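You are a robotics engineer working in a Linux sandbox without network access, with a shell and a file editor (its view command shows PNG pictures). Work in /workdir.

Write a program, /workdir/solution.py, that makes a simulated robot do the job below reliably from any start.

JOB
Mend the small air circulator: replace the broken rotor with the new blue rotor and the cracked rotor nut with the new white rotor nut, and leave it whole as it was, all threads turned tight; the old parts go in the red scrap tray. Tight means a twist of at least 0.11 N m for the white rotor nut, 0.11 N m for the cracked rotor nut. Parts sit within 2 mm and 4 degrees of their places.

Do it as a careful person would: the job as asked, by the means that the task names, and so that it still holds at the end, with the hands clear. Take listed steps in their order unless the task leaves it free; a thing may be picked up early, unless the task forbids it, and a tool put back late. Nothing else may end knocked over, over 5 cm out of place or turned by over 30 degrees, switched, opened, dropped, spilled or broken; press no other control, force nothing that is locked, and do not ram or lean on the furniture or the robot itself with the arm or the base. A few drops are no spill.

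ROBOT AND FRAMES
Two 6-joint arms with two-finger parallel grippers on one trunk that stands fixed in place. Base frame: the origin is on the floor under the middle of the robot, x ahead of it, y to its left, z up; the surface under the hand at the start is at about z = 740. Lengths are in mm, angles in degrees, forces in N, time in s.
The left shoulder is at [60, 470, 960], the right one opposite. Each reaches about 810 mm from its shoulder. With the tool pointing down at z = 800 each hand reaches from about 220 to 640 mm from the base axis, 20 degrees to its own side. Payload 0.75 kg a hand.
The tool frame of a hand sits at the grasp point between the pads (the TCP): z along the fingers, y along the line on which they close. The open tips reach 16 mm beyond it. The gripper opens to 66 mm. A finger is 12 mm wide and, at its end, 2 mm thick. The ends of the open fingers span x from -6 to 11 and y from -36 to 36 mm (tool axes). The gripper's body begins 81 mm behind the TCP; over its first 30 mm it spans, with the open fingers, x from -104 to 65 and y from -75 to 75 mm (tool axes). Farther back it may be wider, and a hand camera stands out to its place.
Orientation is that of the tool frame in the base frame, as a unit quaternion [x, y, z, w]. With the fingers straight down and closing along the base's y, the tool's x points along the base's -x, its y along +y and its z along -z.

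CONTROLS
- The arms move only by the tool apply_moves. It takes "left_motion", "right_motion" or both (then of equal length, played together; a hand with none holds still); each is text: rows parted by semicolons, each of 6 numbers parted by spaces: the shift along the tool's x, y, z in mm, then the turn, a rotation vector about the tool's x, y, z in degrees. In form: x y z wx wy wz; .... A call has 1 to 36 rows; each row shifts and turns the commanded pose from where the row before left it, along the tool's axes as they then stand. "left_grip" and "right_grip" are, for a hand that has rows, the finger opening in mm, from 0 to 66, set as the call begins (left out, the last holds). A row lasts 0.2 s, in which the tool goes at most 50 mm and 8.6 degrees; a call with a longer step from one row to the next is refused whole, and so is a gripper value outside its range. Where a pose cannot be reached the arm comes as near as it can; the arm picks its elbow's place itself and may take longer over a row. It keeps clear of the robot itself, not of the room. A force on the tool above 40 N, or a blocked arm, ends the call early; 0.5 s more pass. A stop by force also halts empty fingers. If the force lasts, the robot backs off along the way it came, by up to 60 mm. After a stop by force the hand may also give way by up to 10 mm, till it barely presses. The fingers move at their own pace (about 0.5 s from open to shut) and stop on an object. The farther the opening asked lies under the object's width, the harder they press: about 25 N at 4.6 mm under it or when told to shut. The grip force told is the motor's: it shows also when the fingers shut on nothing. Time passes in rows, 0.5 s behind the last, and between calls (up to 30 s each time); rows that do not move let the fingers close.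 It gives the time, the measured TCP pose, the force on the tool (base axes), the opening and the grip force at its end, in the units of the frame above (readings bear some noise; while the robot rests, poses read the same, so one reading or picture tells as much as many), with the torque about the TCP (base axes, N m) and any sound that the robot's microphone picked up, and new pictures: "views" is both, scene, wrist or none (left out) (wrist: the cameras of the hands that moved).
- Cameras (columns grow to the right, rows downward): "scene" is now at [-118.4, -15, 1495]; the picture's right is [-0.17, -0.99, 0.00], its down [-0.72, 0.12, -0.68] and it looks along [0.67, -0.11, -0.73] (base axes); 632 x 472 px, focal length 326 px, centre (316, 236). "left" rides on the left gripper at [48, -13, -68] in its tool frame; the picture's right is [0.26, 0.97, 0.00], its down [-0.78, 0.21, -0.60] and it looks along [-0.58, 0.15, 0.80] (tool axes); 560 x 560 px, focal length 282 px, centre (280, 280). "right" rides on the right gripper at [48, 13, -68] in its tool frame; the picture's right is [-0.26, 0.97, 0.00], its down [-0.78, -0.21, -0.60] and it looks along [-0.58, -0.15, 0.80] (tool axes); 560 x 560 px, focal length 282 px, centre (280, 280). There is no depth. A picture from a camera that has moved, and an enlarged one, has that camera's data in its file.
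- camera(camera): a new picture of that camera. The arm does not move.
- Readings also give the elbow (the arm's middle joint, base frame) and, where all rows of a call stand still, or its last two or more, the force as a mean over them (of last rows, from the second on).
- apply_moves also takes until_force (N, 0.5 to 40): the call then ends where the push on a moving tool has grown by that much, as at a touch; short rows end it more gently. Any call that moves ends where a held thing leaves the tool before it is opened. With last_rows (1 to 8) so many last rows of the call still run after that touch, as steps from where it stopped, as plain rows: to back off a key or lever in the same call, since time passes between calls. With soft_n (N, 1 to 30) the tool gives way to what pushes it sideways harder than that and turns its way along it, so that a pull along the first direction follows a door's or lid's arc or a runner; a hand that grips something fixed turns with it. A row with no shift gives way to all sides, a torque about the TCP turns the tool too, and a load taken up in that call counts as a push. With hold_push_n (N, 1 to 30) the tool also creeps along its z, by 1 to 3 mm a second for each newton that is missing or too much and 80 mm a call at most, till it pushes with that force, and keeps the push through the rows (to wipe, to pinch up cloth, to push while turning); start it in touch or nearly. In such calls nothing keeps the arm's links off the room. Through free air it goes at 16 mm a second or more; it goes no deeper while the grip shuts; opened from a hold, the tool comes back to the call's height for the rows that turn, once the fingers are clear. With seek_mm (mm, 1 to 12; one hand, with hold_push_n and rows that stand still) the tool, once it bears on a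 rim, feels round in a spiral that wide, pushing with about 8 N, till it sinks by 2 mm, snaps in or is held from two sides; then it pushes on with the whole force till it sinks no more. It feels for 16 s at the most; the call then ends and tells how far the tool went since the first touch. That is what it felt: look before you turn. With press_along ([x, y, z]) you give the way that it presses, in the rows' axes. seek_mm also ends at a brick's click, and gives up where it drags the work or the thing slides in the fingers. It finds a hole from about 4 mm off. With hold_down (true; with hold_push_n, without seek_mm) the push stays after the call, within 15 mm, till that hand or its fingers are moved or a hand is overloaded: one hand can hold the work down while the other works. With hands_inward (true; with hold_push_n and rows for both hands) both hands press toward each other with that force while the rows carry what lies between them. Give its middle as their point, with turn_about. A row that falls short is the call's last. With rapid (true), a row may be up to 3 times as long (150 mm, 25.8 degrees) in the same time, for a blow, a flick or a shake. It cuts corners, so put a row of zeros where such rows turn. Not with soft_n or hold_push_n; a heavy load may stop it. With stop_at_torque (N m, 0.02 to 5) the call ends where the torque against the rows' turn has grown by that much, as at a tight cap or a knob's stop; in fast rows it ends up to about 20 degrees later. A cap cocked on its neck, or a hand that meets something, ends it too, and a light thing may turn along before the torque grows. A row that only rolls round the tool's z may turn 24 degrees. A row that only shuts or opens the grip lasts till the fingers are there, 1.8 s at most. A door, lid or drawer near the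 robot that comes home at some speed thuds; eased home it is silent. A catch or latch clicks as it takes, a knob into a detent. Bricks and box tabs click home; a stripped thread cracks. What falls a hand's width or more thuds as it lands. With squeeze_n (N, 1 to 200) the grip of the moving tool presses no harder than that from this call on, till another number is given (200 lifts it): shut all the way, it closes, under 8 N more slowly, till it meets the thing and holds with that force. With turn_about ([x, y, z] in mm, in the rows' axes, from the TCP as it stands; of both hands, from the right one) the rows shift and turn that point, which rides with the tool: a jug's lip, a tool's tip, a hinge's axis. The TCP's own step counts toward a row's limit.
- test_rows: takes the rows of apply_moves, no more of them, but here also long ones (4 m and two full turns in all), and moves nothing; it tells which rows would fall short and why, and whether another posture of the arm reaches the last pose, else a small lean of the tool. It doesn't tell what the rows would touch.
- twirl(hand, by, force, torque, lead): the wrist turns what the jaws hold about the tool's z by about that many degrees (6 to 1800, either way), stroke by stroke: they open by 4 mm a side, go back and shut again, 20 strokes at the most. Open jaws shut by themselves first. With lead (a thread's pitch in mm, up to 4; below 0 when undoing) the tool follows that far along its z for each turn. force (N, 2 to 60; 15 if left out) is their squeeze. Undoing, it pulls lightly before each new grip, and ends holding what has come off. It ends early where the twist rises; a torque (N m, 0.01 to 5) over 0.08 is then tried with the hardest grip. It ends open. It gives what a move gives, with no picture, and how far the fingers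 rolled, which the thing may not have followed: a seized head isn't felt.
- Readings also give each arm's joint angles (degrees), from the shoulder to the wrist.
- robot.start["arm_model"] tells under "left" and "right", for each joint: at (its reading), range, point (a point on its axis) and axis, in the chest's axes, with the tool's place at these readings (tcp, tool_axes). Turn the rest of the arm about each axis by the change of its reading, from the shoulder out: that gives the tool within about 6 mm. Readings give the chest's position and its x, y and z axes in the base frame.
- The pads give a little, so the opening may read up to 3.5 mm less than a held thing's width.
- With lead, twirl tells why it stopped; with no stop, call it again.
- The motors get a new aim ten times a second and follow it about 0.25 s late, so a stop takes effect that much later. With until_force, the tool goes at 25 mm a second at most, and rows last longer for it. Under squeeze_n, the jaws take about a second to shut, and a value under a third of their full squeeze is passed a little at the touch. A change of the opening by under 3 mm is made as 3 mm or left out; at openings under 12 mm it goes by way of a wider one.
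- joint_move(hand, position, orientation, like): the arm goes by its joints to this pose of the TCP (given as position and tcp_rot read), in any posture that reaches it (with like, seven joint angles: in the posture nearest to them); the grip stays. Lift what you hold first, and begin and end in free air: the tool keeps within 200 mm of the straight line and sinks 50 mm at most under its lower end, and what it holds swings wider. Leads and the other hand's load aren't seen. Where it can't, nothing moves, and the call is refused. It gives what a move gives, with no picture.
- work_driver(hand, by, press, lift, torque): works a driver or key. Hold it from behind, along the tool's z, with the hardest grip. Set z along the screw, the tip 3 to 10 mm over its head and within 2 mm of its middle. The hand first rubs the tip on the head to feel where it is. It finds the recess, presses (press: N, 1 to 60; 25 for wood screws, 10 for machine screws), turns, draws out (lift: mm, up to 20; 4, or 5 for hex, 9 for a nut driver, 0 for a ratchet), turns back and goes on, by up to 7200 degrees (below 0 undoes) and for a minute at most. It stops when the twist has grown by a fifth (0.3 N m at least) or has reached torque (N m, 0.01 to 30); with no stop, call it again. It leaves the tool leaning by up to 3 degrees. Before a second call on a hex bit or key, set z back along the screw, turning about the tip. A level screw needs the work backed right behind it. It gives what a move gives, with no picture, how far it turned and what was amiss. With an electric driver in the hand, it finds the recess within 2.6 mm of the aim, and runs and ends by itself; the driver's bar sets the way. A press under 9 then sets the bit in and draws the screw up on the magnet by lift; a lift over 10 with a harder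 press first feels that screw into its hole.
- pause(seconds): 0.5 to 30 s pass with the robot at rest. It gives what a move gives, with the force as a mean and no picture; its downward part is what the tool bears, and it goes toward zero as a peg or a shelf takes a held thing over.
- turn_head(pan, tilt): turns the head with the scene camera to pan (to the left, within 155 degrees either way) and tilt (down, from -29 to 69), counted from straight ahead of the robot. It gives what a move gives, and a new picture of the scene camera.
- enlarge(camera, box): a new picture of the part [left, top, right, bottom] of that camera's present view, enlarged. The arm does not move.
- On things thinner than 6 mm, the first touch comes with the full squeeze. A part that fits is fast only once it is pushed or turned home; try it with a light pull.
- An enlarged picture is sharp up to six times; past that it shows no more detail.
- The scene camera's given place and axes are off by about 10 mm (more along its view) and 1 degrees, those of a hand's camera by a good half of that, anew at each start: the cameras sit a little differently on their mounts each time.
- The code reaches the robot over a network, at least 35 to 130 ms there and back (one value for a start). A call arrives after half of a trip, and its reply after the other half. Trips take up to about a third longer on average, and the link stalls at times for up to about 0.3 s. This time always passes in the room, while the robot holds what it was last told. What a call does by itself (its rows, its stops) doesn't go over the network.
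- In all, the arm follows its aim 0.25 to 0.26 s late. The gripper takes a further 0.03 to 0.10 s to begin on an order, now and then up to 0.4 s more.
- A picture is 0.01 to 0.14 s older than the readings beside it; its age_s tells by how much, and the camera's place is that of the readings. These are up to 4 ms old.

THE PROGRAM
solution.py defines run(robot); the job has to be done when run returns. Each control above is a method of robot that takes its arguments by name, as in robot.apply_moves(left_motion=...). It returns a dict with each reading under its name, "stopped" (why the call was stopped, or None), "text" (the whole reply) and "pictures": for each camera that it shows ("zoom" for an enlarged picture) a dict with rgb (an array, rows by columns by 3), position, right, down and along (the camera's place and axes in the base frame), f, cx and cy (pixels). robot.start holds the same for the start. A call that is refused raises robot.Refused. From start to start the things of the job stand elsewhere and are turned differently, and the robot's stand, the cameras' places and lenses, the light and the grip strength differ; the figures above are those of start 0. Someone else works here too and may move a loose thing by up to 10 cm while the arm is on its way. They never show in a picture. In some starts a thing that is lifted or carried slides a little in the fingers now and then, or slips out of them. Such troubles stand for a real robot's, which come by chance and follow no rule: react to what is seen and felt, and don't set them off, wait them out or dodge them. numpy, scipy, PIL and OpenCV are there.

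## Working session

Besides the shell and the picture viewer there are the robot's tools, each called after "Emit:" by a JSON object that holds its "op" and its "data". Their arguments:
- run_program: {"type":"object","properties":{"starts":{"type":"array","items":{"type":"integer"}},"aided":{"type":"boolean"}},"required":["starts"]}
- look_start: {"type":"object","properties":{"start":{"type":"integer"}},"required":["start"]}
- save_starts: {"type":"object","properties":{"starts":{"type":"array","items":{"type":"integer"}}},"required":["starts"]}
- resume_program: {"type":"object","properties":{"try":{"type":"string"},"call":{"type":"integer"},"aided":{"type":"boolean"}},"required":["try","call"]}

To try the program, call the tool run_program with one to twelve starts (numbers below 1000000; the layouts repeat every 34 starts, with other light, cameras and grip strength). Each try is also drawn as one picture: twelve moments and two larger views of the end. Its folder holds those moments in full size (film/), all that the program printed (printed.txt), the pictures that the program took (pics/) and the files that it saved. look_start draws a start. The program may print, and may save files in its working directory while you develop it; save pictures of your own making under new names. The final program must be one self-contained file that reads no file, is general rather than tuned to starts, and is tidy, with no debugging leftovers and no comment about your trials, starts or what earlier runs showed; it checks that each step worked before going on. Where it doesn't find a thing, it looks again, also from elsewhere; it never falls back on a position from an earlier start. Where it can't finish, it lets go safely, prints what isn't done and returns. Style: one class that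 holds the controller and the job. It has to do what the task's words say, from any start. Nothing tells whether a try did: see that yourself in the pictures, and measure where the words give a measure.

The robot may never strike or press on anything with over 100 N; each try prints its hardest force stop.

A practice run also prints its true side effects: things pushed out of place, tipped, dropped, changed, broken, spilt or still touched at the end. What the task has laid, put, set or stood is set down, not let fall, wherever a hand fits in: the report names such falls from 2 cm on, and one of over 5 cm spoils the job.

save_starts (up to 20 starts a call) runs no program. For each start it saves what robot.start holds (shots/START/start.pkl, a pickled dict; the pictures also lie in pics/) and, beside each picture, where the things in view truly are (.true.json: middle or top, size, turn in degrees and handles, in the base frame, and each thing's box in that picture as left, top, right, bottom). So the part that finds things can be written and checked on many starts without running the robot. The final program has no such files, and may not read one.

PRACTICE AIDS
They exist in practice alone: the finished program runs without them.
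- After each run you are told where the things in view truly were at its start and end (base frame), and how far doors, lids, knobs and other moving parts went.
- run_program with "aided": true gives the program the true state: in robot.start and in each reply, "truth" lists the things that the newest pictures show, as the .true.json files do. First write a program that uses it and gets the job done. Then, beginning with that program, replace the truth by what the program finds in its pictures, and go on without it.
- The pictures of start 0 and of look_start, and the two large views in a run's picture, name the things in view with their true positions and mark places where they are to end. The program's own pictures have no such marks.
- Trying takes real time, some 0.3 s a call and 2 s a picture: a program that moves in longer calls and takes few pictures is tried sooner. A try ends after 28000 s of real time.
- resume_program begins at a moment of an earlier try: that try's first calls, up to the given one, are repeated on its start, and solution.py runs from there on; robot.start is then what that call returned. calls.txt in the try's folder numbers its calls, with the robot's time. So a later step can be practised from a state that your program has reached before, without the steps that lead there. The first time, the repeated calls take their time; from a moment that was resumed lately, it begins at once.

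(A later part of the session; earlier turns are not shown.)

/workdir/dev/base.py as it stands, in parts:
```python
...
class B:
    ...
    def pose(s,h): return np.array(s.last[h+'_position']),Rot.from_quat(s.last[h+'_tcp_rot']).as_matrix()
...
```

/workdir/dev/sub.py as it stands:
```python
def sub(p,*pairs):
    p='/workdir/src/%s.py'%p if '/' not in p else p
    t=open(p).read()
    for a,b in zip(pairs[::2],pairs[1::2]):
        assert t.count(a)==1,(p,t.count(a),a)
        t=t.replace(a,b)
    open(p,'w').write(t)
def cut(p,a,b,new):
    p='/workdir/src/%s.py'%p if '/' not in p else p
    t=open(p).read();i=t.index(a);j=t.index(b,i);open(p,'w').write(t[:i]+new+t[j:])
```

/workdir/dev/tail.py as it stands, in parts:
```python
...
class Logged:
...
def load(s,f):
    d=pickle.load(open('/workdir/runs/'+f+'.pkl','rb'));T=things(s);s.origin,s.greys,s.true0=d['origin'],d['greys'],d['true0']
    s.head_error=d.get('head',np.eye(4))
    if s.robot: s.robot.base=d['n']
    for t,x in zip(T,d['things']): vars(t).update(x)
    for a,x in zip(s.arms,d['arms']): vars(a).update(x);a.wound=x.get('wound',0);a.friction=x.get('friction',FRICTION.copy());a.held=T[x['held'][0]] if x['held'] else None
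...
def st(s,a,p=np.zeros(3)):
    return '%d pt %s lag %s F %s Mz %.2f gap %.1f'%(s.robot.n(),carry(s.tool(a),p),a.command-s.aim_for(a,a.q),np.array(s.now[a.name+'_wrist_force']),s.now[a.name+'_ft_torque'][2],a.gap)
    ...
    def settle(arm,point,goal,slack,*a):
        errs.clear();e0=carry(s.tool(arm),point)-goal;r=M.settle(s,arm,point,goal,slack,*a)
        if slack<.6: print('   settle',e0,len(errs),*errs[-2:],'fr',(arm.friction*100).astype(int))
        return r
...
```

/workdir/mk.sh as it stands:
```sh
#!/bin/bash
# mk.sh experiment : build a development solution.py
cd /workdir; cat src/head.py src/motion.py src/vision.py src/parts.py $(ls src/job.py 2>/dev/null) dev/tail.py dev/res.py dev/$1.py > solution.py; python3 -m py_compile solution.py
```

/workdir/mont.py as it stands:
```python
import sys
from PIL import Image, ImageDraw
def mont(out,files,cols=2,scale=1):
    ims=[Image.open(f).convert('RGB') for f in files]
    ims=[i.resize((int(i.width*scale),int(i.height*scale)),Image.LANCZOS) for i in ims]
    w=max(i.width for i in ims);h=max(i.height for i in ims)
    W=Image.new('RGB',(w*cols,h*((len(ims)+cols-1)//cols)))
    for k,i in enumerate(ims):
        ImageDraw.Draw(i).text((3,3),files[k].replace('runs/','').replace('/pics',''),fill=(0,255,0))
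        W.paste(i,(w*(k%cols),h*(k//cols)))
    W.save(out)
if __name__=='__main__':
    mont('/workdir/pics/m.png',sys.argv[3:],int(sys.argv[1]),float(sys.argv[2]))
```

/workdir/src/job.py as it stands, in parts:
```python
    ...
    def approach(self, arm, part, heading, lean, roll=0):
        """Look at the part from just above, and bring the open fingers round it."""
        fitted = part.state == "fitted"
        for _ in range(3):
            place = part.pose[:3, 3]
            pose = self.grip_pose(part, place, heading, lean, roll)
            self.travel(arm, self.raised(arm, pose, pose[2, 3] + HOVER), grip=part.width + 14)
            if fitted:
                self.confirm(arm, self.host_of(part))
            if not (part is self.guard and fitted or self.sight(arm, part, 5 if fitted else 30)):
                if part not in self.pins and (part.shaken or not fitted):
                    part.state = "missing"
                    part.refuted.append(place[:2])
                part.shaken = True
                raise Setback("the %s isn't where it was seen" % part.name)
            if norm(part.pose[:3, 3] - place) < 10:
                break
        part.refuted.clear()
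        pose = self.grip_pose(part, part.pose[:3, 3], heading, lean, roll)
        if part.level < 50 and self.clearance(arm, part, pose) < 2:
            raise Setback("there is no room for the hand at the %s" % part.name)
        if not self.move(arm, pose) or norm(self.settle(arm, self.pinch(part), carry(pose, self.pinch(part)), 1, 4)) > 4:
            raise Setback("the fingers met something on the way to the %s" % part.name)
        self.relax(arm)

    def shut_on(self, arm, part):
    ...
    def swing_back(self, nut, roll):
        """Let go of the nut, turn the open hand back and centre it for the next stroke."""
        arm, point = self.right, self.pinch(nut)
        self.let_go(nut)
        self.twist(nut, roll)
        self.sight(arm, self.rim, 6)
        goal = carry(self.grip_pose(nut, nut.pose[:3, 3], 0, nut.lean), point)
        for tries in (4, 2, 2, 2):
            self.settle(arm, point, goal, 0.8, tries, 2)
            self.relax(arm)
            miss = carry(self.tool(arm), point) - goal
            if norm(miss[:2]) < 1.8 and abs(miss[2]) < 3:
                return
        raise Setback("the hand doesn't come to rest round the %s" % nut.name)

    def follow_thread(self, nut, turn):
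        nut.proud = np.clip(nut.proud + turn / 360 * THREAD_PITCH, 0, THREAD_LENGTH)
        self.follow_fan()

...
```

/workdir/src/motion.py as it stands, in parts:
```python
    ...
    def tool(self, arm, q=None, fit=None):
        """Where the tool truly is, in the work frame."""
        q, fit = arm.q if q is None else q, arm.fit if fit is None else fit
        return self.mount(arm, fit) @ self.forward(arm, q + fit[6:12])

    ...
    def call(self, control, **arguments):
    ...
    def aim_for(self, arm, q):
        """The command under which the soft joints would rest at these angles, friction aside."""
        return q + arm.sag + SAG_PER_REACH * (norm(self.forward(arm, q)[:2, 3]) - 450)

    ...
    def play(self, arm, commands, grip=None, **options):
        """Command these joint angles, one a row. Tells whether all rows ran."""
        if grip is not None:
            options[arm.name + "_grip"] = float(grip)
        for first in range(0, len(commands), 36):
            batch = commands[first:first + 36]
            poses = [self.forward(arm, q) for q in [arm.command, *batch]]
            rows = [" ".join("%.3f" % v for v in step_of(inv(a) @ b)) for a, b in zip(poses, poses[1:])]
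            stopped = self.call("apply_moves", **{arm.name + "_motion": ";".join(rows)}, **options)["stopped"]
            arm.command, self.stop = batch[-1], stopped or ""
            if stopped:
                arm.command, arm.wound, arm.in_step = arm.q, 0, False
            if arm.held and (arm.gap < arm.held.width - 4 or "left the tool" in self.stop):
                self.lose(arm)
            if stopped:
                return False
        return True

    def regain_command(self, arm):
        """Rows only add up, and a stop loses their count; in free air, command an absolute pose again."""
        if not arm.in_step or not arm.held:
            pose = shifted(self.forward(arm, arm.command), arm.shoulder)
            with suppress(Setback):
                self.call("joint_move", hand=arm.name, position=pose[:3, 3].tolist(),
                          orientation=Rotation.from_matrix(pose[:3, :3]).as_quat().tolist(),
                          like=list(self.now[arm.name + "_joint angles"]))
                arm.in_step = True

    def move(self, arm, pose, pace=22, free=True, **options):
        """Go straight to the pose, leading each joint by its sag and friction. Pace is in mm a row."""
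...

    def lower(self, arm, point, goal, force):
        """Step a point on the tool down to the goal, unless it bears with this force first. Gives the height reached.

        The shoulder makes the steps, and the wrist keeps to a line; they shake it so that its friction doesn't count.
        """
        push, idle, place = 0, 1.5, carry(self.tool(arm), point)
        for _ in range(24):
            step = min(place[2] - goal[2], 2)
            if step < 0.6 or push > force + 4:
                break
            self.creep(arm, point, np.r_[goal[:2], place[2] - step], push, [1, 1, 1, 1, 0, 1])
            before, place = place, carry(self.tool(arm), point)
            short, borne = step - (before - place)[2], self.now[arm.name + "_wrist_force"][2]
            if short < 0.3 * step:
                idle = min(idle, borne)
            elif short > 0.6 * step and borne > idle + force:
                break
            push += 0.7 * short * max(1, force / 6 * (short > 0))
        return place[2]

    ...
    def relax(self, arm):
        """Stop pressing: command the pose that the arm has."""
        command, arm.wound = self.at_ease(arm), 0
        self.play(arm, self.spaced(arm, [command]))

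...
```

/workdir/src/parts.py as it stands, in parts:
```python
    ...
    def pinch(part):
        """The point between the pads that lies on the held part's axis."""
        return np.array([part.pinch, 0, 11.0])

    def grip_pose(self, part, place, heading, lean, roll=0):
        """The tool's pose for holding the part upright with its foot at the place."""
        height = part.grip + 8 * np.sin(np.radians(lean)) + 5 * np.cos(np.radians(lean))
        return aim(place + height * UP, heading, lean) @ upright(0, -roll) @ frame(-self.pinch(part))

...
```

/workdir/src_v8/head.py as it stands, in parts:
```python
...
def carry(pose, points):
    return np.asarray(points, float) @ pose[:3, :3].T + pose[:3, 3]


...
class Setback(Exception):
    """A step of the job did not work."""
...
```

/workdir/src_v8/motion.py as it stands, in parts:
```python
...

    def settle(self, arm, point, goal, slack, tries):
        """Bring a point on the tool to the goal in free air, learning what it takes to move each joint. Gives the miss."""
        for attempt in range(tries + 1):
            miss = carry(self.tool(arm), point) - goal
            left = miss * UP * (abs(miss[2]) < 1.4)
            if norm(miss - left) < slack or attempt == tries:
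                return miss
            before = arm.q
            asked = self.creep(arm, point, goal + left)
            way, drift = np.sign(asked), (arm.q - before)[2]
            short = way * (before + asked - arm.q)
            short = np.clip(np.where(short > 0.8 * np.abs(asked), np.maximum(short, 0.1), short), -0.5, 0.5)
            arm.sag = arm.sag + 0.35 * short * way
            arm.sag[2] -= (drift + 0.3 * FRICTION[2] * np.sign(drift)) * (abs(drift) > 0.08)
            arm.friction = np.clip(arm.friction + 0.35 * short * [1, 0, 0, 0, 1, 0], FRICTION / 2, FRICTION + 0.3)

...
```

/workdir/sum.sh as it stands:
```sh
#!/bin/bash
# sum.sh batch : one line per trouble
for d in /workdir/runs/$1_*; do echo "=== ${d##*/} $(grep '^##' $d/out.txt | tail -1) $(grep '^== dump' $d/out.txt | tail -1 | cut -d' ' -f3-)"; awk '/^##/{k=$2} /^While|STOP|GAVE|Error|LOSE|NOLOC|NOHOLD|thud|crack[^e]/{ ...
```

Emit:
{"op": "resume_program", "data": {"try": "076_start41", "call": 82, "aided": true}}

```text
start 41: the program ran to its end; ended at 150 s after 2 calls; force stops 1, the hardest at 40 N; side effects: sf pin1 is still touched; picture: runs/079_start41/film.png
truly, at the start (base frame, mm): blue rotor middle [520.0, 139.0, 763.0], turned -90.0 degrees; front guard middle [470.0, -35.0, 864.0], turned -90.0 degrees; white rotor nut middle [310.0, -227.0, 758.0], turned 81.0 degrees; guard pin middle [470.0, 57.0, 854.0], turned -90.0 degrees; guard pin middle [470.0, -127.0, 854.0], turned -90.0 degrees; broken rotor middle [463.0, -38.0, 835.0], turned -90.0 degrees; red scrap tray top [450.0, 319.0, 753.0], turned -90.0 degrees; small fan body middle [470.0, -35.0, 804.0], turned -90.0 degrees; fan parts board middle [450.0, 30.0, 750.0], turned -90.0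 degrees; red scrap tray middle [450.0, 319.0, 760.0], turned -90.0 degrees
truly, at the end (base frame, mm): blue rotor middle [520.0, 139.0, 763.0], turned -90.0 degrees; front guard middle [470.0, -35.0, 864.0], turned -90.0 degrees; white rotor nut middle [310.0, -227.0, 758.0], turned 81.0 degrees; guard pin middle [471.0, -126.0, 866.0], turned -90.0 degrees; broken rotor middle [463.0, -38.0, 835.0], turned -90.0 degrees; cracked rotor nut middle [470.0, -35.0, 858.0], turned -90.0 degrees; red scrap tray top [450.0, 319.0, 753.0], turned -90.0 degrees; small fan body middle [470.0, -35.0, 804.0], turned -90.0 degrees; fan parts board middle [450.0, 30.0, 750.0], turned -90.0 degrees; small air circulator leaflet middle [767.0, -83.0, 873.0], turned -81.0 degrees; red scrap tray middle [450.0, 319.0, 760.0], turned -90.0 degrees
```

```bash
cd /workdir && for r in 078 079; do grep -E 'right_(pos|wrist|finger)|heard|\(\[' runs/$r*/out.txt; done; python3 mont.py 4 0.7 $(ls runs/07[89]*/pics/00[1-3]*.png)
```

```text
right_position: [469.9, -123.1, 870.0]
right_wrist_force: [-2.3, -0.8, -0.8]
right_finger_gap: 13.9
right_finger_force: 33.2
heard: pop
[([470.0, 57.0, 854.0], 0), ([470.0, -127.0, 854.0], 0), ([470.0, -35.0, 804.0], 0)]
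right_position: [469.2, -121.3, 881.6]
right_wrist_force: [-0.1, 0.9, -1.0]
right_finger_gap: 13.9
right_finger_force: 33.2
[([471.0, -126.0, 866.0], 3), ([470.0, -35.0, 804.0], 0)]ls: cannot access 'runs/07[89]*/pics/00[1-3]*.png': No such file or directory
Traceback (most recent call last):
  File "/workdir/mont.py", line 13, in <module>
    mont('/workdir/pics/m.png',sys.argv[3:],int(sys.argv[1]),float(sys.argv[2]))
    ~~~~^^^^^^^^^^^^^^^^^^^^^^^^^^^^^^^^^^^^^^^^^^^^^^^^^^^^^^^^^^^^^^^^^^^^^^^^
  File "/workdir/mont.py", line 6, in mont
    w=max(i.width for i in ims);h=max(i.height for i in ims)
ValueError: max() iterable argument is empty
```

View /workdir/pics/m.png

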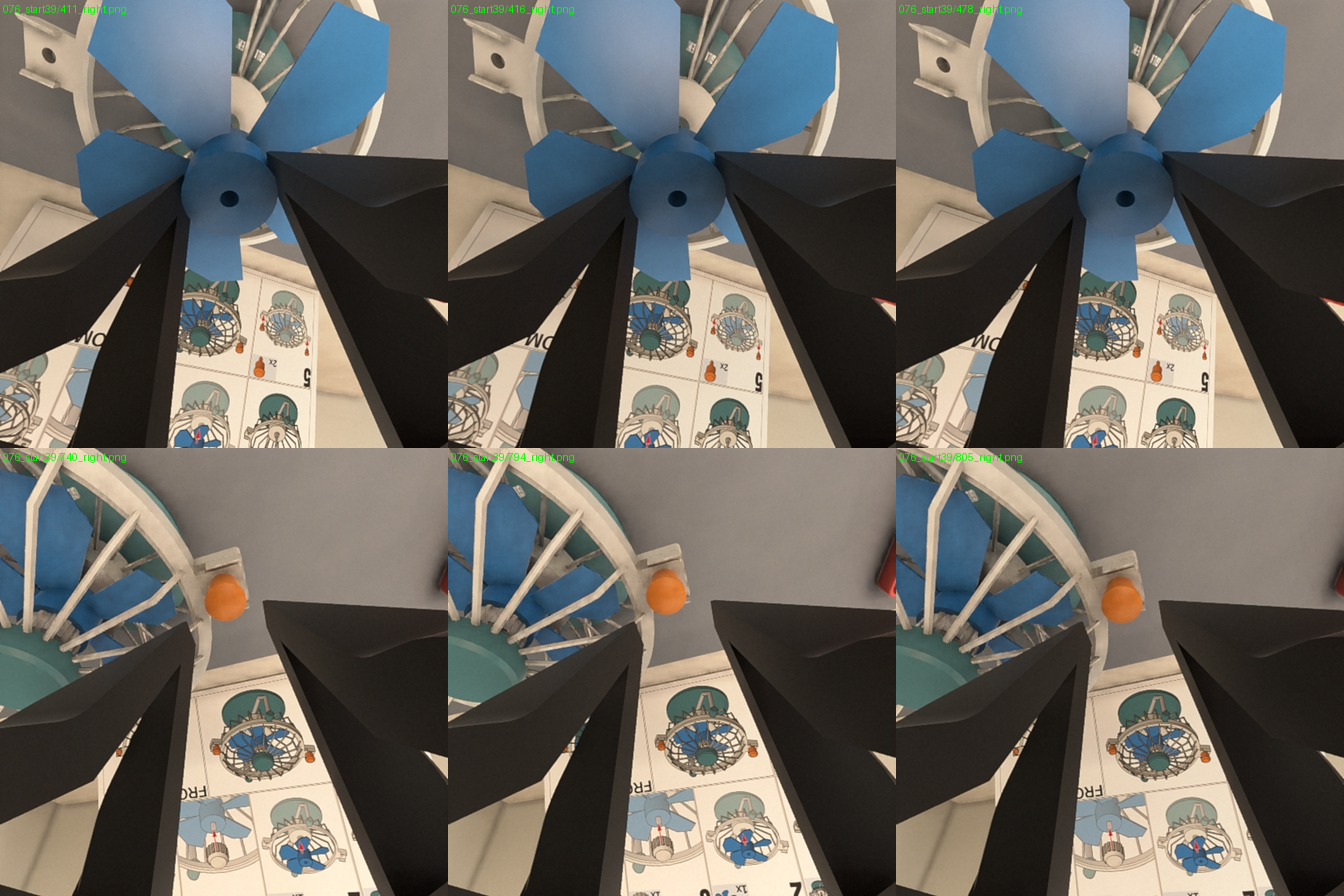

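```bash
cd /workdir && cat > dev/p7.py <<'E'
def main(s):
    arm=s.right
    print(s.now.get('stopped'))
    if arm.gap<20:
        arm.command=s.aim_for(arm,arm.q);print(st(s,arm));s.regain_command(arm);print(arm.in_step,st(s,arm),s.now['t'])
        s.play(arm,[arm.command]*2);print(st(s,arm))
    else:
        s.call('camera',camera='right');s.call('enlarge',camera='right',box=[180,180,400,400]);s.call('enlarge',camera='scene',box=[255,165,345,233])
        print([(t['centre'],t['tilt']) for t in s.robot.log[-1][2]['truth'] if 'guard' in t['name']])
E
./mk.sh p7
```

```text
(no output)
```

Emit:
{"op": "resume_program", "data": {"try": "076_start41", "call": 78, "aided": true}}

```text
start 41: the program ran to its end; ended at 146 s after 2 calls; force stops 1, the hardest at 40 N; side effects: sf pin1 is still touched; picture: runs/080_start41/film.png
truly, at the start (base frame, mm): blue rotor middle [520.0, 139.0, 763.0], turned -90.0 degrees; front guard middle [470.0, -35.0, 864.0], turned -90.0 degrees; white rotor nut middle [310.0, -227.0, 758.0], turned 81.0 degrees; guard pin middle [470.0, 57.0, 854.0], turned -90.0 degrees; guard pin middle [470.0, -127.0, 854.0], turned -90.0 degrees; broken rotor middle [463.0, -38.0, 835.0], turned -90.0 degrees; red scrap tray top [450.0, 319.0, 753.0], turned -90.0 degrees; small fan body middle [470.0, -35.0, 804.0], turned -90.0 degrees; fan parts board middle [450.0, 30.0, 750.0], turned -90.0 degrees; red scrap tray middle [450.0, 319.0, 760.0], turned -90.0 degrees
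truly, at the end (base frame, mm): blue rotor middle [520.0, 139.0, 763.0], turned -90.0 degrees; front guard middle [470.0, -36.0, 864.0], turned -90.0 degrees; white rotor nut middle [310.0, -227.0, 758.0], turned 81.0 degrees; guard pin middle [470.0, -127.0, 856.0], turned -90.0 degrees; broken rotor middle [463.0, -38.0, 835.0], turned -90.0 degrees; cracked rotor nut middle [470.0, -35.0, 858.0], turned -90.0 degrees; red scrap tray top [450.0, 319.0, 753.0], turned -90.0 degrees; small fan body middle [470.0, -35.0, 804.0], turned -90.0 degrees; fan parts board middle [450.0, 30.0, 750.0], turned -90.0 degrees; small air circulator leaflet middle [767.0, -83.0, 873.0], turned -81.0 degrees; red scrap tray middle [450.0, 319.0, 760.0], turned -90.0 degrees
```

Emit:
{"op": "resume_program", "data": {"try": "077_start41", "call": 122, "aided": true}}

```text
start 41: the program ran to its end; ended at 206 s after 3 calls; force stops 0; side effects: sf guard is still touched; picture: runs/081_start41/film.png
truly, at the start (base frame, mm): blue rotor middle [520.0, 139.0, 763.0], turned -90.0 degrees; front guard middle [470.0, -35.0, 864.0], turned -90.0 degrees; white rotor nut middle [310.0, -227.0, 758.0], turned 81.0 degrees; guard pin middle [470.0, 57.0, 854.0], turned -90.0 degrees; guard pin middle [470.0, -127.0, 854.0], turned -90.0 degrees; broken rotor middle [463.0, -38.0, 835.0], turned -90.0 degrees; red scrap tray top [450.0, 319.0, 753.0], turned -90.0 degrees; small fan body middle [470.0, -35.0, 804.0], turned -90.0 degrees; fan parts board middle [450.0, 30.0, 750.0], turned -90.0 degrees; red scrap tray middle [450.0, 319.0, 760.0], turned -90.0 degrees
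truly, at the end (base frame, mm): blue rotor middle [520.0, 139.0, 763.0], turned -90.0 degrees; front guard middle [470.0, -36.0, 906.0], turned -91.0 degrees; white rotor nut middle [322.0, -255.0, 758.0], turned 80.0 degrees; guard pin middle [470.0, 55.0, 895.0], turned -79.0 degrees; guard pin middle [468.0, -128.0, 897.0], turned -98.0 degrees; broken rotor middle [463.0, -39.0, 835.0], turned -90.0 degrees; cracked rotor nut middle [470.0, -35.0, 858.0], turned -90.0 degrees; red scrap tray top [450.0, 319.0, 753.0], turned -90.0 degrees; small fan body middle [470.0, -35.0, 804.0], turned -90.0 degrees; fan parts board middle [450.0, 30.0, 750.0], turned -90.0 degrees; red scrap tray middle [450.0, 319.0, 760.0], turned -90.0 degrees; small air circulator leaflet middle [767.0, -83.0, 873.0], turned -81.0 degrees
```

```bash
cd /workdir && cat runs/08[01]*/out.txt; python3 mont.py 3 0.9 $(ls runs/081*/pics/*.png | tail -3)
```

```text
stopped in row 1 (right hand): the force on the tool passed its limit at 40 N (the readings are from after the stop); the commanded pose is now the measured one
0 pt [ 469.9 -123.1  121. ] lag [0. 0. 0. 0. 0. 0.] F [-2.3 -0.8 -0.8] Mz -0.02 gap 13.9
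True 1 pt [ 469.8 -123.1  122.2] lag [-0.   0.   0.2 -0.  -0.3  0. ] F [-3.6 -2.4 -0.6] Mz 0.04 gap 13.9 145.3
2 pt [ 469.7 -123.1  122.2] lag [-0.   0.   0.2 -0.  -0.3 -0. ] F [-3.1 -2.2 -0.2] Mz 0.04 gap 13.9
real time 4 cpu 0
None
[([470.0, -36.0, 906.0], 1), ([470.0, 55.0, 895.0], 1), ([468.0, -128.0, 897.0], 1)]
real time 2 cpu 0
```

View /workdir/pics/m.png

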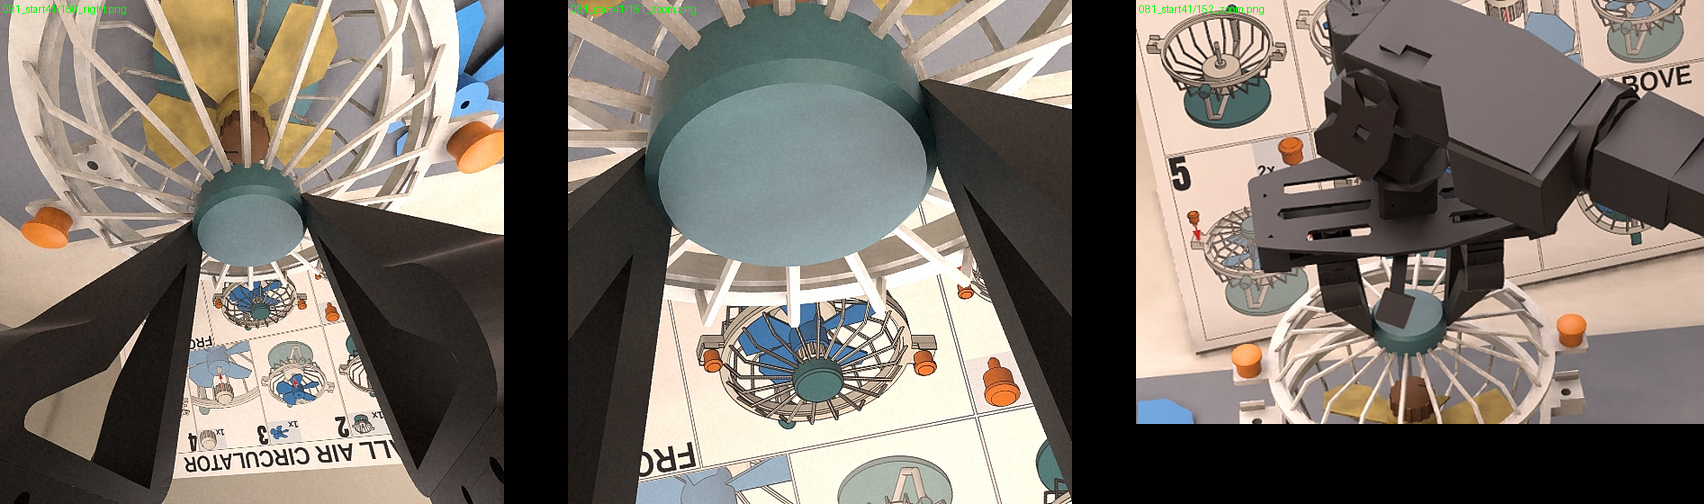

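```bash
cd /workdir; ls runs | tail -4; diff -rq src src_v8; grep -n "height_slack\|spare=4" src/*.py | head
```

```text
078_start41
079_start41
080_start41
081_start41
Files src/job.py and src_v8/job.py differ
Files src/motion.py and src_v8/motion.py differ
Files src/parts.py and src_v8/parts.py differ
src/motion.py:237:    def settle(self, arm, point, goal, slack, tries, height_slack=1.4):
src/motion.py:241:            left = miss * UP * (abs(miss[2]) < height_slack)
src/parts.py:276:    def least_lean(self, part, heading, spare=4):
```

```bash
cd /workdir && cat > dev/p7.py <<'E'
def main(s):
    L=pickle.load(open('/workdir/runs/077_start41/log.pkl','rb'))
    rows=[' '.join('%.3f'%(float(v)/2) for v in r.split()) for r in L[123][1]['right_motion'].split(';') for _ in range(2)]
    for b in (rows[:22],rows[22:]):
        r=s.call('apply_moves',right_motion=';'.join(b));print(r['t'],r['right_position'],r['right_finger_gap'])
        if r['stopped']: break
E
./mk.sh p7; ./sum.sh 055 130 4 | head -70
```

```text
=== 055_start0 ## 13 turning the fan back as it stood s14 call 874 t 1091.5
 [11] While fitting the second guard pin: the guard pin doesn't go into its place.
=== 055_start1 ## 2 drawing the second guard pin s02 call 98 t 157.6
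 [2] 117 NOLOC fan h52 s0.50 o1 [2.1 -4.5 -0.2] y24.3 t0.2 T [3, -5, 0] y36 t0
 [2] 117 NOLOC fan h55 s0.53 o1 [2.2 -4.4 -0.3] y28.5 t0.0 T [3, -5, 0] y36 t0
 [2] While drawing the second guard pin: the fan isn't seen where it should be.
 [2] 122 NOLOC fan h24 s0.55 o1 [-5.9 -10.6 -0.3] y29.3 t0.1 T [3, -5, 0] y36 t0
=== 055_start17 ## 13 turning the fan back as it stood s14 call 817 t 1070.9
=== 055_start20 ## 6 putting the broken rotor in the tray s06 call 340 t 486.4
 [4] 207 NOLOC fan h74 s0.54 o1 [2. -3.6 -0.3] y68.5 t0.1 T [2, -4, 0] y54 t0
 [6] 345 NOLOC fan h51 s0.53 o1 [1.7 -4.6 0.4] y61.5 t0.2 T [1, -3, 0] y54 t0
 [6] While putting the broken rotor in the tray: the fan isn't seen where it should be.
 [6] 352 NOLOC fan h48 s0.52 o1 [1.8 -4.7 0.6] y61.5 t0.1 T [1, -3, 0] y54 t0
=== 055_start30 ## 2 drawing the second guard pin s02 call 103 t 162.8
 [2] 159 NOLOC fan h55 s0.52 o0 [-0.4 13.2 -0. ] y49.6 t0.0 T [0, 13, 0] y125 t0
 [2] 165 NOLOC guard pin h3 s0.08 o1 [-79.7 66.7 93.1] y59.6 t0.0 T [-76, -39, 94] y136 t0
 [2] While drawing the second guard pin: the guard pin isn't where it was seen.
 [2] While drawing the second guard pin: the right hand finds no way to hold the guard pin.
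=== 055_start31 ## 13 turning the fan back as it stood s14 call 988 t 1237.2
 [10] While fitting the guard: the guard doesn't go into its place.
 [11] 813 NOLOC fan h13 s0.33 o1 [2.5 -9.5 -0.5] y53.2 t0.1 T [4, -9, 0] y54 t0
 [11] While fitting the second guard pin: the fan isn't seen where it should be.
=== 055_start33 ## 2 drawing the second guard pin s02 call 120 t 178.1
 [2] 142 NOLOC fan h30 s0.32 o1 [-5.4 0.1 0.1] y30.5 t0.2 T [3, 1, 0] y28 t0
 [2] 142 NOLOC fan h38 s0.40 o1 [2.3 2.8 -0.6] y27.2 t0.0 T [3, 1, 0] y28 t0
 [2] While drawing the second guard pin: the fan isn't seen where it should be.
 [2] 145 NOLOC fan h34 s0.36 o1 [2.6 1.8 0.3] y27.1 t0.3 T [3, 1, 0] y28 t0
=== 055_start4 ## 12 fitting the first guard pin s12 call 710 t 960.7
 [4] 201 NOLOC fan h66 s0.50 o0 [2.9 -7.3 -0.1] y29.5 t0.1 T [3, -8, 0] y15 t0
 [12] 715 NOLOC guard pin h10 s0.27 o0 [-132. -241.3 1. ] y-2.1 t0.0 T [-58, -297, -6] y45 t81
 [12] While fitting the first guard pin: the guard pin isn't where it was seen.
 [12] 741 NOLOC guard pin h7 s0.18 o0 [-57.2 -294.1 -0.3] y-2.1 t0.0 T [-58, -297, -6] y45 t81
=== 055_start5 ## 7 fitting the blue rotor s07 call 352 t 536.2
 [4] 187 NOLOC fan h67 s0.52 o0 [4.8 -5. -0.1] y55.3 t0.0 T [5, -5, 0] y41 t0
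 [7] 385 NOLOC fan h36 s0.49 o0 [5.1 -5.3 0. ] y49.0 t0.0 T [5, -5, 0] y42 t0
 [7] While fitting the blue rotor: the fan isn't seen where it should be.
 [7] 388 NOLOC fan h36 s0.55 o0 [5.1 -4.8 -0. ] y49.0 t0.1 T [5, -5, 0] y42 t0
=== 055_start7 ## 12 fitting the first guard pin s12 call 993 t 1169.5
 [2] 121 NOLOC fan h58 s0.55 o0 [4.3 3.7 0.1] y30.7 t0.1 T [4, 4, 0] y39 t0
 [2] 121 NOLOC fan h58 s0.54 o1 [4.3 3.7 0. ] y35.7 t0.1 T [4, 4, 0] y39 t0
 [2] While drawing the second guard pin: the fan isn't seen where it should be.
 [2] 157 NOLOC fan h54 s0.50 o1 [12.2 10.8 0.4] y72.8 t0.2 T [4, 1, 0] y73 t0
=== 055_start8 ## 13 turning the fan back as it stood s14 call 811 t 1095.3
 [11] STOP 663 apply_moves stopped in row 1 (right hand): the force on the tool passed its limit at 40 N (the readings are from af
=== 055_start9 ## 11 fitting the second guard pin s11 call 602 t 820.2
 [7] STOP 352 apply_moves stopped in row 7 (right hand): the held thing left the tool; the commanded pose is now the measured one
 [7] LOSE blue rotor [50.5 178.4 118.4] y-21.5 t2.8
 [7] While fitting the blue rotor: the blue rotor slipped out of the fingers.
 [11] While fitting the second guard pin: the guard pin doesn't go into its place.
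```

Emit:
{"op": "resume_program", "data": {"try": "077_start41", "call": 122, "aided": true}}

```text
start 41: the program ran to its end; ended at 209 s after 1 calls; force stops 0; side effects: none; picture: runs/082_start41/film.png
truly, at the start (base frame, mm): blue rotor middle [520.0, 139.0, 763.0], turned -90.0 degrees; front guard middle [470.0, -35.0, 864.0], turned -90.0 degrees; white rotor nut middle [310.0, -227.0, 758.0], turned 81.0 degrees; guard pin middle [470.0, 57.0, 854.0], turned -90.0 degrees; guard pin middle [470.0, -127.0, 854.0], turned -90.0 degrees; broken rotor middle [463.0, -38.0, 835.0], turned -90.0 degrees; red scrap tray top [450.0, 319.0, 753.0], turned -90.0 degrees; small fan body middle [470.0, -35.0, 804.0], turned -90.0 degrees; fan parts board middle [450.0, 30.0, 750.0], turned -90.0 degrees; red scrap tray middle [450.0, 319.0, 760.0], turned -90.0 degrees
truly, at the end (base frame, mm): blue rotor middle [520.0, 139.0, 763.0], turned -90.0 degrees; front guard middle [470.0, -116.0, 856.0], turned -80.0 degrees; white rotor nut middle [322.0, -255.0, 758.0], turned 80.0 degrees; guard pin middle [466.0, -102.0, 885.0], turned 80.0 degrees; broken rotor middle [463.0, -39.0, 835.0], turned -90.0 degrees; cracked rotor nut middle [470.0, -35.0, 858.0], turned -90.0 degrees; red scrap tray top [450.0, 319.0, 753.0], turned -90.0 degrees; small fan body middle [470.0, -35.0, 804.0], turned -90.0 degrees; fan parts board middle [450.0, 30.0, 750.0], turned -90.0 degrees; red scrap tray middle [450.0, 319.0, 760.0], turned -90.0 degrees; small air circulator leaflet middle [767.0, -83.0, 873.0], turned -81.0 degrees
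```

```bash
cd /workdir && cat runs/082*/out.txt
```

```text
  STOP 1 apply_moves stopped in row 12 (right hand): the held thing left the tool; the commanded pose is now the measured one
209.1 [462.2, -117.2, 935.1] 0.0
real time 5 cpu 0
```

```bash
cd /workdir && python3 - <<'E'
exec(open('/workdir/dev/sub.py').read())
sub('motion','''                arm.command, arm.wound, arm.in_step = arm.q, 0, False
''','''                arm.command, arm.wound, arm.in_step = self.aim_for(arm, arm.q), 0, False
                self.regain_command(arm)
''','''"""Rows only add up, and a stop loses their count; in free air, command an absolute pose again."""''',
'''"""Rows only add up, and a stop loses their count; so command an absolute pose again."""''',
'''    def lower(self, arm, point, goal, force):''','''    def centre(self, arm, point, goal):
        """Bring a point on the tool to rest at the goal. Tells whether it got there."""
        for tries in (4, 2, 2, 2):
            self.settle(arm, point, goal, 0.9, tries, 1.7)
            blocked = self.now[arm.name + "_wrist_force"][2] > 6
            self.relax(arm)
            miss = carry(self.tool(arm), point) - goal
            if blocked or norm(miss[:2]) < 1.8 and abs(miss[2]) < 2.8:
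                break
        return norm(miss) < 4

    def lower(self, arm, point, goal, force):''')
cut('job','        goal = carry(self.grip_pose(nut, nut.pose[:3, 3], 0, nut.lean), point)\n','\n    def follow_thread','''        if not self.centre(arm, point, carry(self.grip_pose(nut, nut.pose[:3, 3], 0, nut.lean), point)):
            raise Setback("the hand doesn't come to rest round the %s" % nut.name)
''')
sub('job','''        if not self.move(arm, pose) or norm(self.settle(arm, self.pinch(part), carry(pose, self.pinch(part)), 1, 4)) > 4:
            raise Setback("the fingers met something on the way to the %s" % part.name)
        self.relax(arm)
''','''        if not (self.move(arm, pose) and self.centre(arm, self.pinch(part), carry(pose, self.pinch(part)))):
            raise Setback("the fingers met something on the way to the %s" % part.name)
''')
sub('motion','self.settle(arm, point, goal, 0.9, tries, 1.7)','self.settle(arm, point, goal, 0.9, tries)',', tries, height_slack=1.4)',', tries)','< height_slack)','< 1.7)')
E
./mk.sh y2
```

```text
(no output)
```

Emit:
{"op": "run_program", "data": {"starts": [39,38,43,44,45,46,48,50,51,52], "aided": true}}

```text
start 39: the program ran to its end; ended at 1118 s after 717 calls; force stops 0; side effects: none; picture: runs/083_start39/film.png
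truly, at the start (base frame, mm): blue rotor middle [520.0, 39.0, 763.0], turned -90.0 degrees; front guard middle [470.0, -135.0, 864.0], turned -90.0 degrees; white rotor nut middle [303.0, -200.0, 758.0], turned 144.0 degrees; guard pin middle [470.0, -227.0, 854.0], turned -90.0 degrees; broken rotor middle [463.0, -138.0, 835.0], turned -90.0 degrees; cracked rotor nut middle [470.0, -135.0, 858.0], turned -90.0 degrees; red scrap tray top [450.0, 219.0, 753.0], turned -90.0 degrees; red scrap tray middle [450.0, 219.0, 760.0], turned -90.0 degrees; fan parts board middle [450.0, -70.0, 750.0], turned -90.0 degrees; small fan body middle [470.0, -135.0, 804.0], turned -90.0 degrees
truly, at the end (base frame, mm): blue rotor middle [464.0, -143.0, 835.0], turned -130.0 degrees; front guard middle [466.0, -141.0, 864.0], turned -91.0 degrees; white rotor nut middle [466.0, -140.0, 858.0], turned 111.0 degrees; guard pin middle [468.0, -48.0, 854.0], turned -101.0 degrees; guard pin middle [465.0, -232.0, 854.0], turned -78.0 degrees; broken rotor middle [476.0, 206.0, 767.0], turned -38.0 degrees; cracked rotor nut middle [375.0, 216.0, 762.0], turned 19.0 degrees; red scrap tray top [450.0, 219.0, 753.0], turned -90.0 degrees; red scrap tray middle [450.0, 219.0, 760.0], turned -90.0 degrees; small fan body middle [466.0, -140.0, 804.0], turned -91.0 degrees

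start 38: the program ran to its end; ended at 1018 s after 661 calls; force stops 0; side effects: none; picture: runs/083_start38/film.png
truly, at the start (base frame, mm): blue rotor middle [570.0, -61.0, 763.0], turned -90.0 degrees; front guard middle [520.0, -235.0, 864.0], turned -90.0 degrees; white rotor nut middle [428.0, -437.0, 758.0], turned -89.0 degrees; guard pin middle [520.0, -143.0, 854.0], turned -90.0 degrees; guard pin middle [520.0, -327.0, 854.0], turned -90.0 degrees; broken rotor middle [513.0, -238.0, 835.0], turned -90.0 degrees; red scrap tray top [500.0, 119.0, 753.0], turned -90.0 degrees; red scrap tray middle [500.0, 119.0, 760.0], turned -90.0 degrees; fan parts board middle [500.0, -170.0, 750.0], turned -90.0 degrees; small fan body middle [520.0, -235.0, 804.0], turned -90.0 degrees
truly, at the end (base frame, mm): blue rotor middle [519.0, -239.0, 835.0], turned -102.0 degrees; front guard middle [519.0, -235.0, 864.0], turned -90.0 degrees; white rotor nut middle [519.0, -236.0, 858.0], turned -49.0 degrees; guard pin middle [519.0, -144.0, 854.0], turned -80.0 degrees; guard pin middle [519.0, -328.0, 854.0], turned -102.0 degrees; broken rotor middle [526.0, 111.0, 767.0], turned -40.0 degrees; cracked rotor nut middle [417.0, 120.0, 762.0], turned 0.0 degrees; red scrap tray top [500.0, 119.0, 753.0], turned -90.0 degrees; small fan body middle [519.0, -236.0, 804.0], turned -90.0 degrees; fan parts board middle [500.0, -170.0, 750.0], turned -90.0 degrees

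start 43: the program ran to its end; ended at 1021 s after 637 calls; force stops 0; side effects: none; picture: runs/083_start43/film.png
truly, at the start (base frame, mm): blue rotor middle [470.0, -11.0, 763.0], turned -90.0 degrees; front guard middle [420.0, -185.0, 864.0], turned -90.0 degrees; white rotor nut middle [427.0, -346.0, 758.0], turned 66.0 degrees; guard pin middle [420.0, -93.0, 854.0], turned -90.0 degrees; guard pin middle [420.0, -277.0, 854.0], turned -90.0 degrees; broken rotor middle [413.0, -188.0, 835.0], turned -90.0 degrees; cracked rotor nut middle [420.0, -185.0, 858.0], turned -90.0 degrees; red scrap tray top [400.0, 169.0, 753.0], turned -90.0 degrees; red scrap tray middle [400.0, 169.0, 760.0], turned -90.0 degrees; fan parts board middle [400.0, -120.0, 750.0], turned -90.0 degrees; small fan body middle [420.0, -185.0, 804.0], turned -90.0 degrees
truly, at the end (base frame, mm): blue rotor middle [419.0, -189.0, 835.0], turned -102.0 degrees; front guard middle [419.0, -186.0, 864.0], turned -91.0 degrees; white rotor nut middle [419.0, -186.0, 858.0], turned -155.0 degrees; guard pin middle [421.0, -94.0, 854.0], turned -101.0 degrees; guard pin middle [418.0, -278.0, 854.0], turned -80.0 degrees; broken rotor middle [429.0, 155.0, 767.0], turned -37.0 degrees; cracked rotor nut middle [326.0, 166.0, 762.0], turned 19.0 degrees; red scrap tray top [400.0, 169.0, 753.0], turned -90.0 degrees; small fan body middle [419.0, -186.0, 804.0], turned -91.0 degrees; red scrap tray middle [400.0, 169.0, 760.0], turned -90.0 degrees; fan parts board middle [400.0, -120.0, 750.0], turned -90.0 degrees

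start 44: the program ran to its end; ended at 1253 s after 831 calls; force stops 0; side effects: none; picture: runs/083_start44/film.png
truly, at the start (base frame, mm): blue rotor middle [520.0, 39.0, 763.0], turned -90.0 degrees; front guard middle [470.0, -135.0, 864.0], turned -90.0 degrees; white rotor nut middle [317.0, -222.0, 758.0], turned 149.0 degrees; guard pin middle [470.0, -43.0, 854.0], turned -90.0 degrees; guard pin middle [470.0, -227.0, 854.0], turned -90.0 degrees; broken rotor middle [463.0, -138.0, 835.0], turned -90.0 degrees; cracked rotor nut middle [470.0, -135.0, 858.0], turned -90.0 degrees; red scrap tray top [450.0, 219.0, 753.0], turned -90.0 degrees; small fan body middle [470.0, -135.0, 804.0], turned -90.0 degrees; fan parts board middle [450.0, -70.0, 750.0], turned -90.0 degrees; red scrap tray middle [450.0, 219.0, 760.0], turned -90.0 degrees
truly, at the end (base frame, mm): blue rotor middle [468.0, -139.0, 835.0], turned -91.0 degrees; front guard middle [468.0, -136.0, 864.0], turned -92.0 degrees; guard pin middle [471.0, -44.0, 854.0], turned -86.0 degrees; guard pin middle [466.0, -228.0, 854.0], turned -81.0 degrees; broken rotor middle [475.0, 208.0, 767.0], turned -37.0 degrees; cracked rotor nut middle [374.0, 215.0, 762.0], turned 19.0 degrees; red scrap tray top [450.0, 219.0, 753.0], turned -90.0 degrees; red scrap tray middle [450.0, 219.0, 760.0], turned -90.0 degrees; small fan body middle [468.0, -136.0, 804.0], turned -92.0 degrees

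start 45: the program ran to its end; ended at 1030 s after 670 calls; force stops 0; side effects: none; picture: runs/083_start45/film.png
truly, at the start (base frame, mm): blue rotor middle [371.0, 56.0, 763.0], turned 97.0 degrees; front guard middle [420.0, -135.0, 864.0], turned -90.0 degrees; white rotor nut middle [273.0, -216.0, 758.0], turned -54.0 degrees; guard pin middle [420.0, -227.0, 854.0], turned -90.0 degrees; broken rotor middle [413.0, -138.0, 835.0], turned -90.0 degrees; cracked rotor nut middle [420.0, -135.0, 858.0], turned -90.0 degrees; red scrap tray top [400.0, 219.0, 753.0], turned -90.0 degrees; small fan body middle [420.0, -135.0, 804.0], turned -90.0 degrees; fan parts board middle [400.0, -70.0, 750.0], turned -90.0 degrees; red scrap tray middle [400.0, 219.0, 760.0], turned -90.0 degrees
truly, at the end (base frame, mm): blue rotor middle [419.0, -133.0, 835.0], turned 86.0 degrees; front guard middle [419.0, -136.0, 864.0], turned -93.0 degrees; guard pin middle [423.0, -44.0, 854.0], turned -104.0 degrees; guard pin middle [415.0, -228.0, 854.0], turned -104.0 degrees; broken rotor middle [430.0, 207.0, 767.0], turned -38.0 degrees; cracked rotor nut middle [326.0, 217.0, 762.0], turned 24.0 degrees; red scrap tray top [400.0, 219.0, 753.0], turned -90.0 degrees; red scrap tray middle [400.0, 219.0, 760.0], turned -90.0 degrees; small fan body middle [419.0, -136.0, 804.0], turned -93.0 degrees

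start 46: the program ran to its end; ended at 1021 s after 644 calls; force stops 0; side effects: none; picture: runs/083_start46/film.png
truly, at the start (base frame, mm): blue rotor middle [570.0, -61.0, 763.0], turned -90.0 degrees; front guard middle [520.0, -235.0, 864.0], turned -90.0 degrees; white rotor nut middle [499.0, -397.0, 758.0], turned -98.0 degrees; guard pin middle [520.0, -143.0, 854.0], turned -90.0 degrees; guard pin middle [520.0, -327.0, 854.0], turned -90.0 degrees; broken rotor middle [513.0, -238.0, 835.0], turned -90.0 degrees; cracked rotor nut middle [520.0, -235.0, 858.0], turned -90.0 degrees; red scrap tray top [500.0, 119.0, 753.0], turned -90.0 degrees; small fan body middle [520.0, -235.0, 804.0], turned -90.0 degrees; red scrap tray middle [500.0, 119.0, 760.0], turned -90.0 degrees; fan parts board middle [500.0, -170.0, 750.0], turned -90.0 degrees
truly, at the end (base frame, mm): blue rotor middle [518.0, -239.0, 835.0], turned -104.0 degrees; front guard middle [519.0, -236.0, 864.0], turned -93.0 degrees; white rotor nut middle [519.0, -236.0, 858.0], turned -111.0 degrees; guard pin middle [524.0, -144.0, 854.0], turned -104.0 degrees; guard pin middle [514.0, -328.0, 854.0], turned -87.0 degrees; broken rotor middle [521.0, 112.0, 767.0], turned -40.0 degrees; cracked rotor nut middle [423.0, 117.0, 762.0], turned 3.0 degrees; red scrap tray top [500.0, 119.0, 753.0], turned -90.0 degrees; small fan body middle [519.0, -236.0, 804.0], turned -93.0 degrees; fan parts board middle [500.0, -170.0, 750.0], turned -90.0 degrees

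start 48: the program ran to its end; ended at 996 s after 617 calls; force stops 0; side effects: none; picture: runs/083_start48/film.png
truly, at the start (base frame, mm): blue rotor middle [470.0, -61.0, 763.0], turned -90.0 degrees; front guard middle [420.0, -235.0, 864.0], turned -90.0 degrees; white rotor nut middle [383.0, -407.0, 758.0], turned 135.0 degrees; guard pin middle [420.0, -327.0, 854.0], turned -90.0 degrees; broken rotor middle [413.0, -238.0, 835.0], turned -90.0 degrees; red scrap tray top [400.0, 119.0, 753.0], turned -90.0 degrees; red scrap tray middle [400.0, 119.0, 760.0], turned -90.0 degrees; fan parts board middle [400.0, -170.0, 750.0], turned -90.0 degrees; small fan body middle [420.0, -235.0, 804.0], turned -90.0 degrees
truly, at the end (base frame, mm): blue rotor middle [417.0, -241.0, 835.0], turned -105.0 degrees; front guard middle [418.0, -237.0, 864.0], turned -94.0 degrees; guard pin middle [424.0, -146.0, 854.0], turned -87.0 degrees; guard pin middle [411.0, -330.0, 854.0], turned -105.0 degrees; broken rotor middle [425.0, 108.0, 767.0], turned -36.0 degrees; cracked rotor nut middle [325.0, 114.0, 762.0], turned 16.0 degrees; red scrap tray top [400.0, 119.0, 753.0], turned -90.0 degrees; small fan body middle [417.0, -238.0, 804.0], turned -94.0 degrees; fan parts board middle [400.0, -170.0, 750.0], turned -90.0 degrees; red scrap tray middle [400.0, 119.0, 760.0], turned -90.0 degrees

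start 50: the program ran to its end; ended at 1194 s after 757 calls; force stops 0; side effects: none; picture: runs/083_start50/film.png
truly, at the start (base frame, mm): blue rotor middle [520.0, 39.0, 763.0], turned -90.0 degrees; front guard middle [470.0, -135.0, 864.0], turned -90.0 degrees; white rotor nut middle [301.0, -111.0, 758.0], turned -113.0 degrees; guard pin middle [470.0, -227.0, 854.0], turned -90.0 degrees; broken rotor middle [463.0, -138.0, 835.0], turned -90.0 degrees; cracked rotor nut middle [470.0, -135.0, 858.0], turned -90.0 degrees; red scrap tray top [450.0, 219.0, 753.0], turned -90.0 degrees; fan parts board middle [450.0, -70.0, 750.0], turned -90.0 degrees; small fan body middle [470.0, -135.0, 804.0], turned -90.0 degrees; red scrap tray middle [450.0, 219.0, 760.0], turned -90.0 degrees
truly, at the end (base frame, mm): blue rotor middle [466.0, -139.0, 835.0], turned -139.0 degrees; front guard middle [468.0, -136.0, 864.0], turned -91.0 degrees; guard pin middle [469.0, -44.0, 854.0], turned -88.0 degrees; guard pin middle [467.0, -228.0, 854.0], turned -89.0 degrees; broken rotor middle [475.0, 208.0, 767.0], turned -36.0 degrees; cracked rotor nut middle [373.0, 216.0, 762.0], turned 17.0 degrees; red scrap tray top [450.0, 219.0, 753.0], turned -90.0 degrees; red scrap tray middle [450.0, 219.0, 760.0], turned -90.0 degrees; small fan body middle [468.0, -136.0, 804.0], turned -91.0 degrees

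start 51: the program ran to its end; ended at 1068 s after 671 calls; force stops 0; side effects: none; picture: runs/083_start51/film.png
truly, at the start (base frame, mm): blue rotor middle [570.0, -11.0, 763.0], turned -90.0 degrees; front guard middle [520.0, -185.0, 864.0], turned -90.0 degrees; white rotor nut middle [387.0, -115.0, 758.0], turned 53.0 degrees; guard pin middle [520.0, -93.0, 854.0], turned -90.0 degrees; guard pin middle [520.0, -277.0, 854.0], turned -90.0 degrees; broken rotor middle [513.0, -188.0, 835.0], turned -90.0 degrees; cracked rotor nut middle [520.0, -185.0, 858.0], turned -90.0 degrees; red scrap tray top [500.0, 169.0, 753.0], turned -90.0 degrees; small fan body middle [520.0, -185.0, 804.0], turned -90.0 degrees; red scrap tray middle [500.0, 169.0, 760.0], turned -90.0 degrees; fan parts board middle [500.0, -120.0, 750.0], turned -90.0 degrees
truly, at the end (base frame, mm): blue rotor middle [518.0, -189.0, 835.0], turned -130.0 degrees; front guard middle [520.0, -187.0, 864.0], turned -90.0 degrees; white rotor nut middle [520.0, -186.0, 858.0], turned -37.0 degrees; guard pin middle [520.0, -94.0, 854.0], turned -104.0 degrees; guard pin middle [520.0, -278.0, 854.0], turned -104.0 degrees; broken rotor middle [522.0, 158.0, 767.0], turned -41.0 degrees; cracked rotor nut middle [422.0, 166.0, 762.0], turned -1.0 degrees; red scrap tray top [500.0, 169.0, 753.0], turned -90.0 degrees; small fan body middle [520.0, -186.0, 804.0], turned -90.0 degrees; red scrap tray middle [500.0, 169.0, 760.0], turned -90.0 degrees; fan parts board middle [500.0, -120.0, 750.0], turned -90.0 degrees

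start 52: the program ran to its end; ended at 1096 s after 704 calls; force stops 0; side effects: none; picture: runs/083_start52/film.png
truly, at the start (base frame, mm): blue rotor middle [520.0, 39.0, 763.0], turned -90.0 degrees; front guard middle [470.0, -135.0, 864.0], turned -90.0 degrees; white rotor nut middle [297.0, -171.0, 758.0], turned -9.0 degrees; guard pin middle [470.0, -43.0, 854.0], turned -90.0 degrees; guard pin middle [470.0, -227.0, 854.0], turned -90.0 degrees; broken rotor middle [463.0, -138.0, 835.0], turned -90.0 degrees; red scrap tray top [450.0, 219.0, 753.0], turned -90.0 degrees; small fan body middle [470.0, -135.0, 804.0], turned -90.0 degrees; fan parts board middle [450.0, -70.0, 750.0], turned -90.0 degrees; red scrap tray middle [450.0, 219.0, 760.0], turned -90.0 degrees
truly, at the end (base frame, mm): blue rotor middle [466.0, -138.0, 835.0], turned -131.0 degrees; front guard middle [468.0, -135.0, 864.0], turned -89.0 degrees; white rotor nut middle [468.0, -135.0, 858.0], turned 8.0 degrees; guard pin middle [467.0, -43.0, 854.0], turned -95.0 degrees; guard pin middle [470.0, -227.0, 854.0], turned -92.0 degrees; broken rotor middle [476.0, 206.0, 767.0], turned -37.0 degrees; cracked rotor nut middle [376.0, 215.0, 762.0], turned 22.0 degrees; red scrap tray top [450.0, 219.0, 753.0], turned -90.0 degrees; red scrap tray middle [450.0, 219.0, 760.0], turned -90.0 degrees; small fan body middle [468.0, -135.0, 804.0], turned -89.0 degrees
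```

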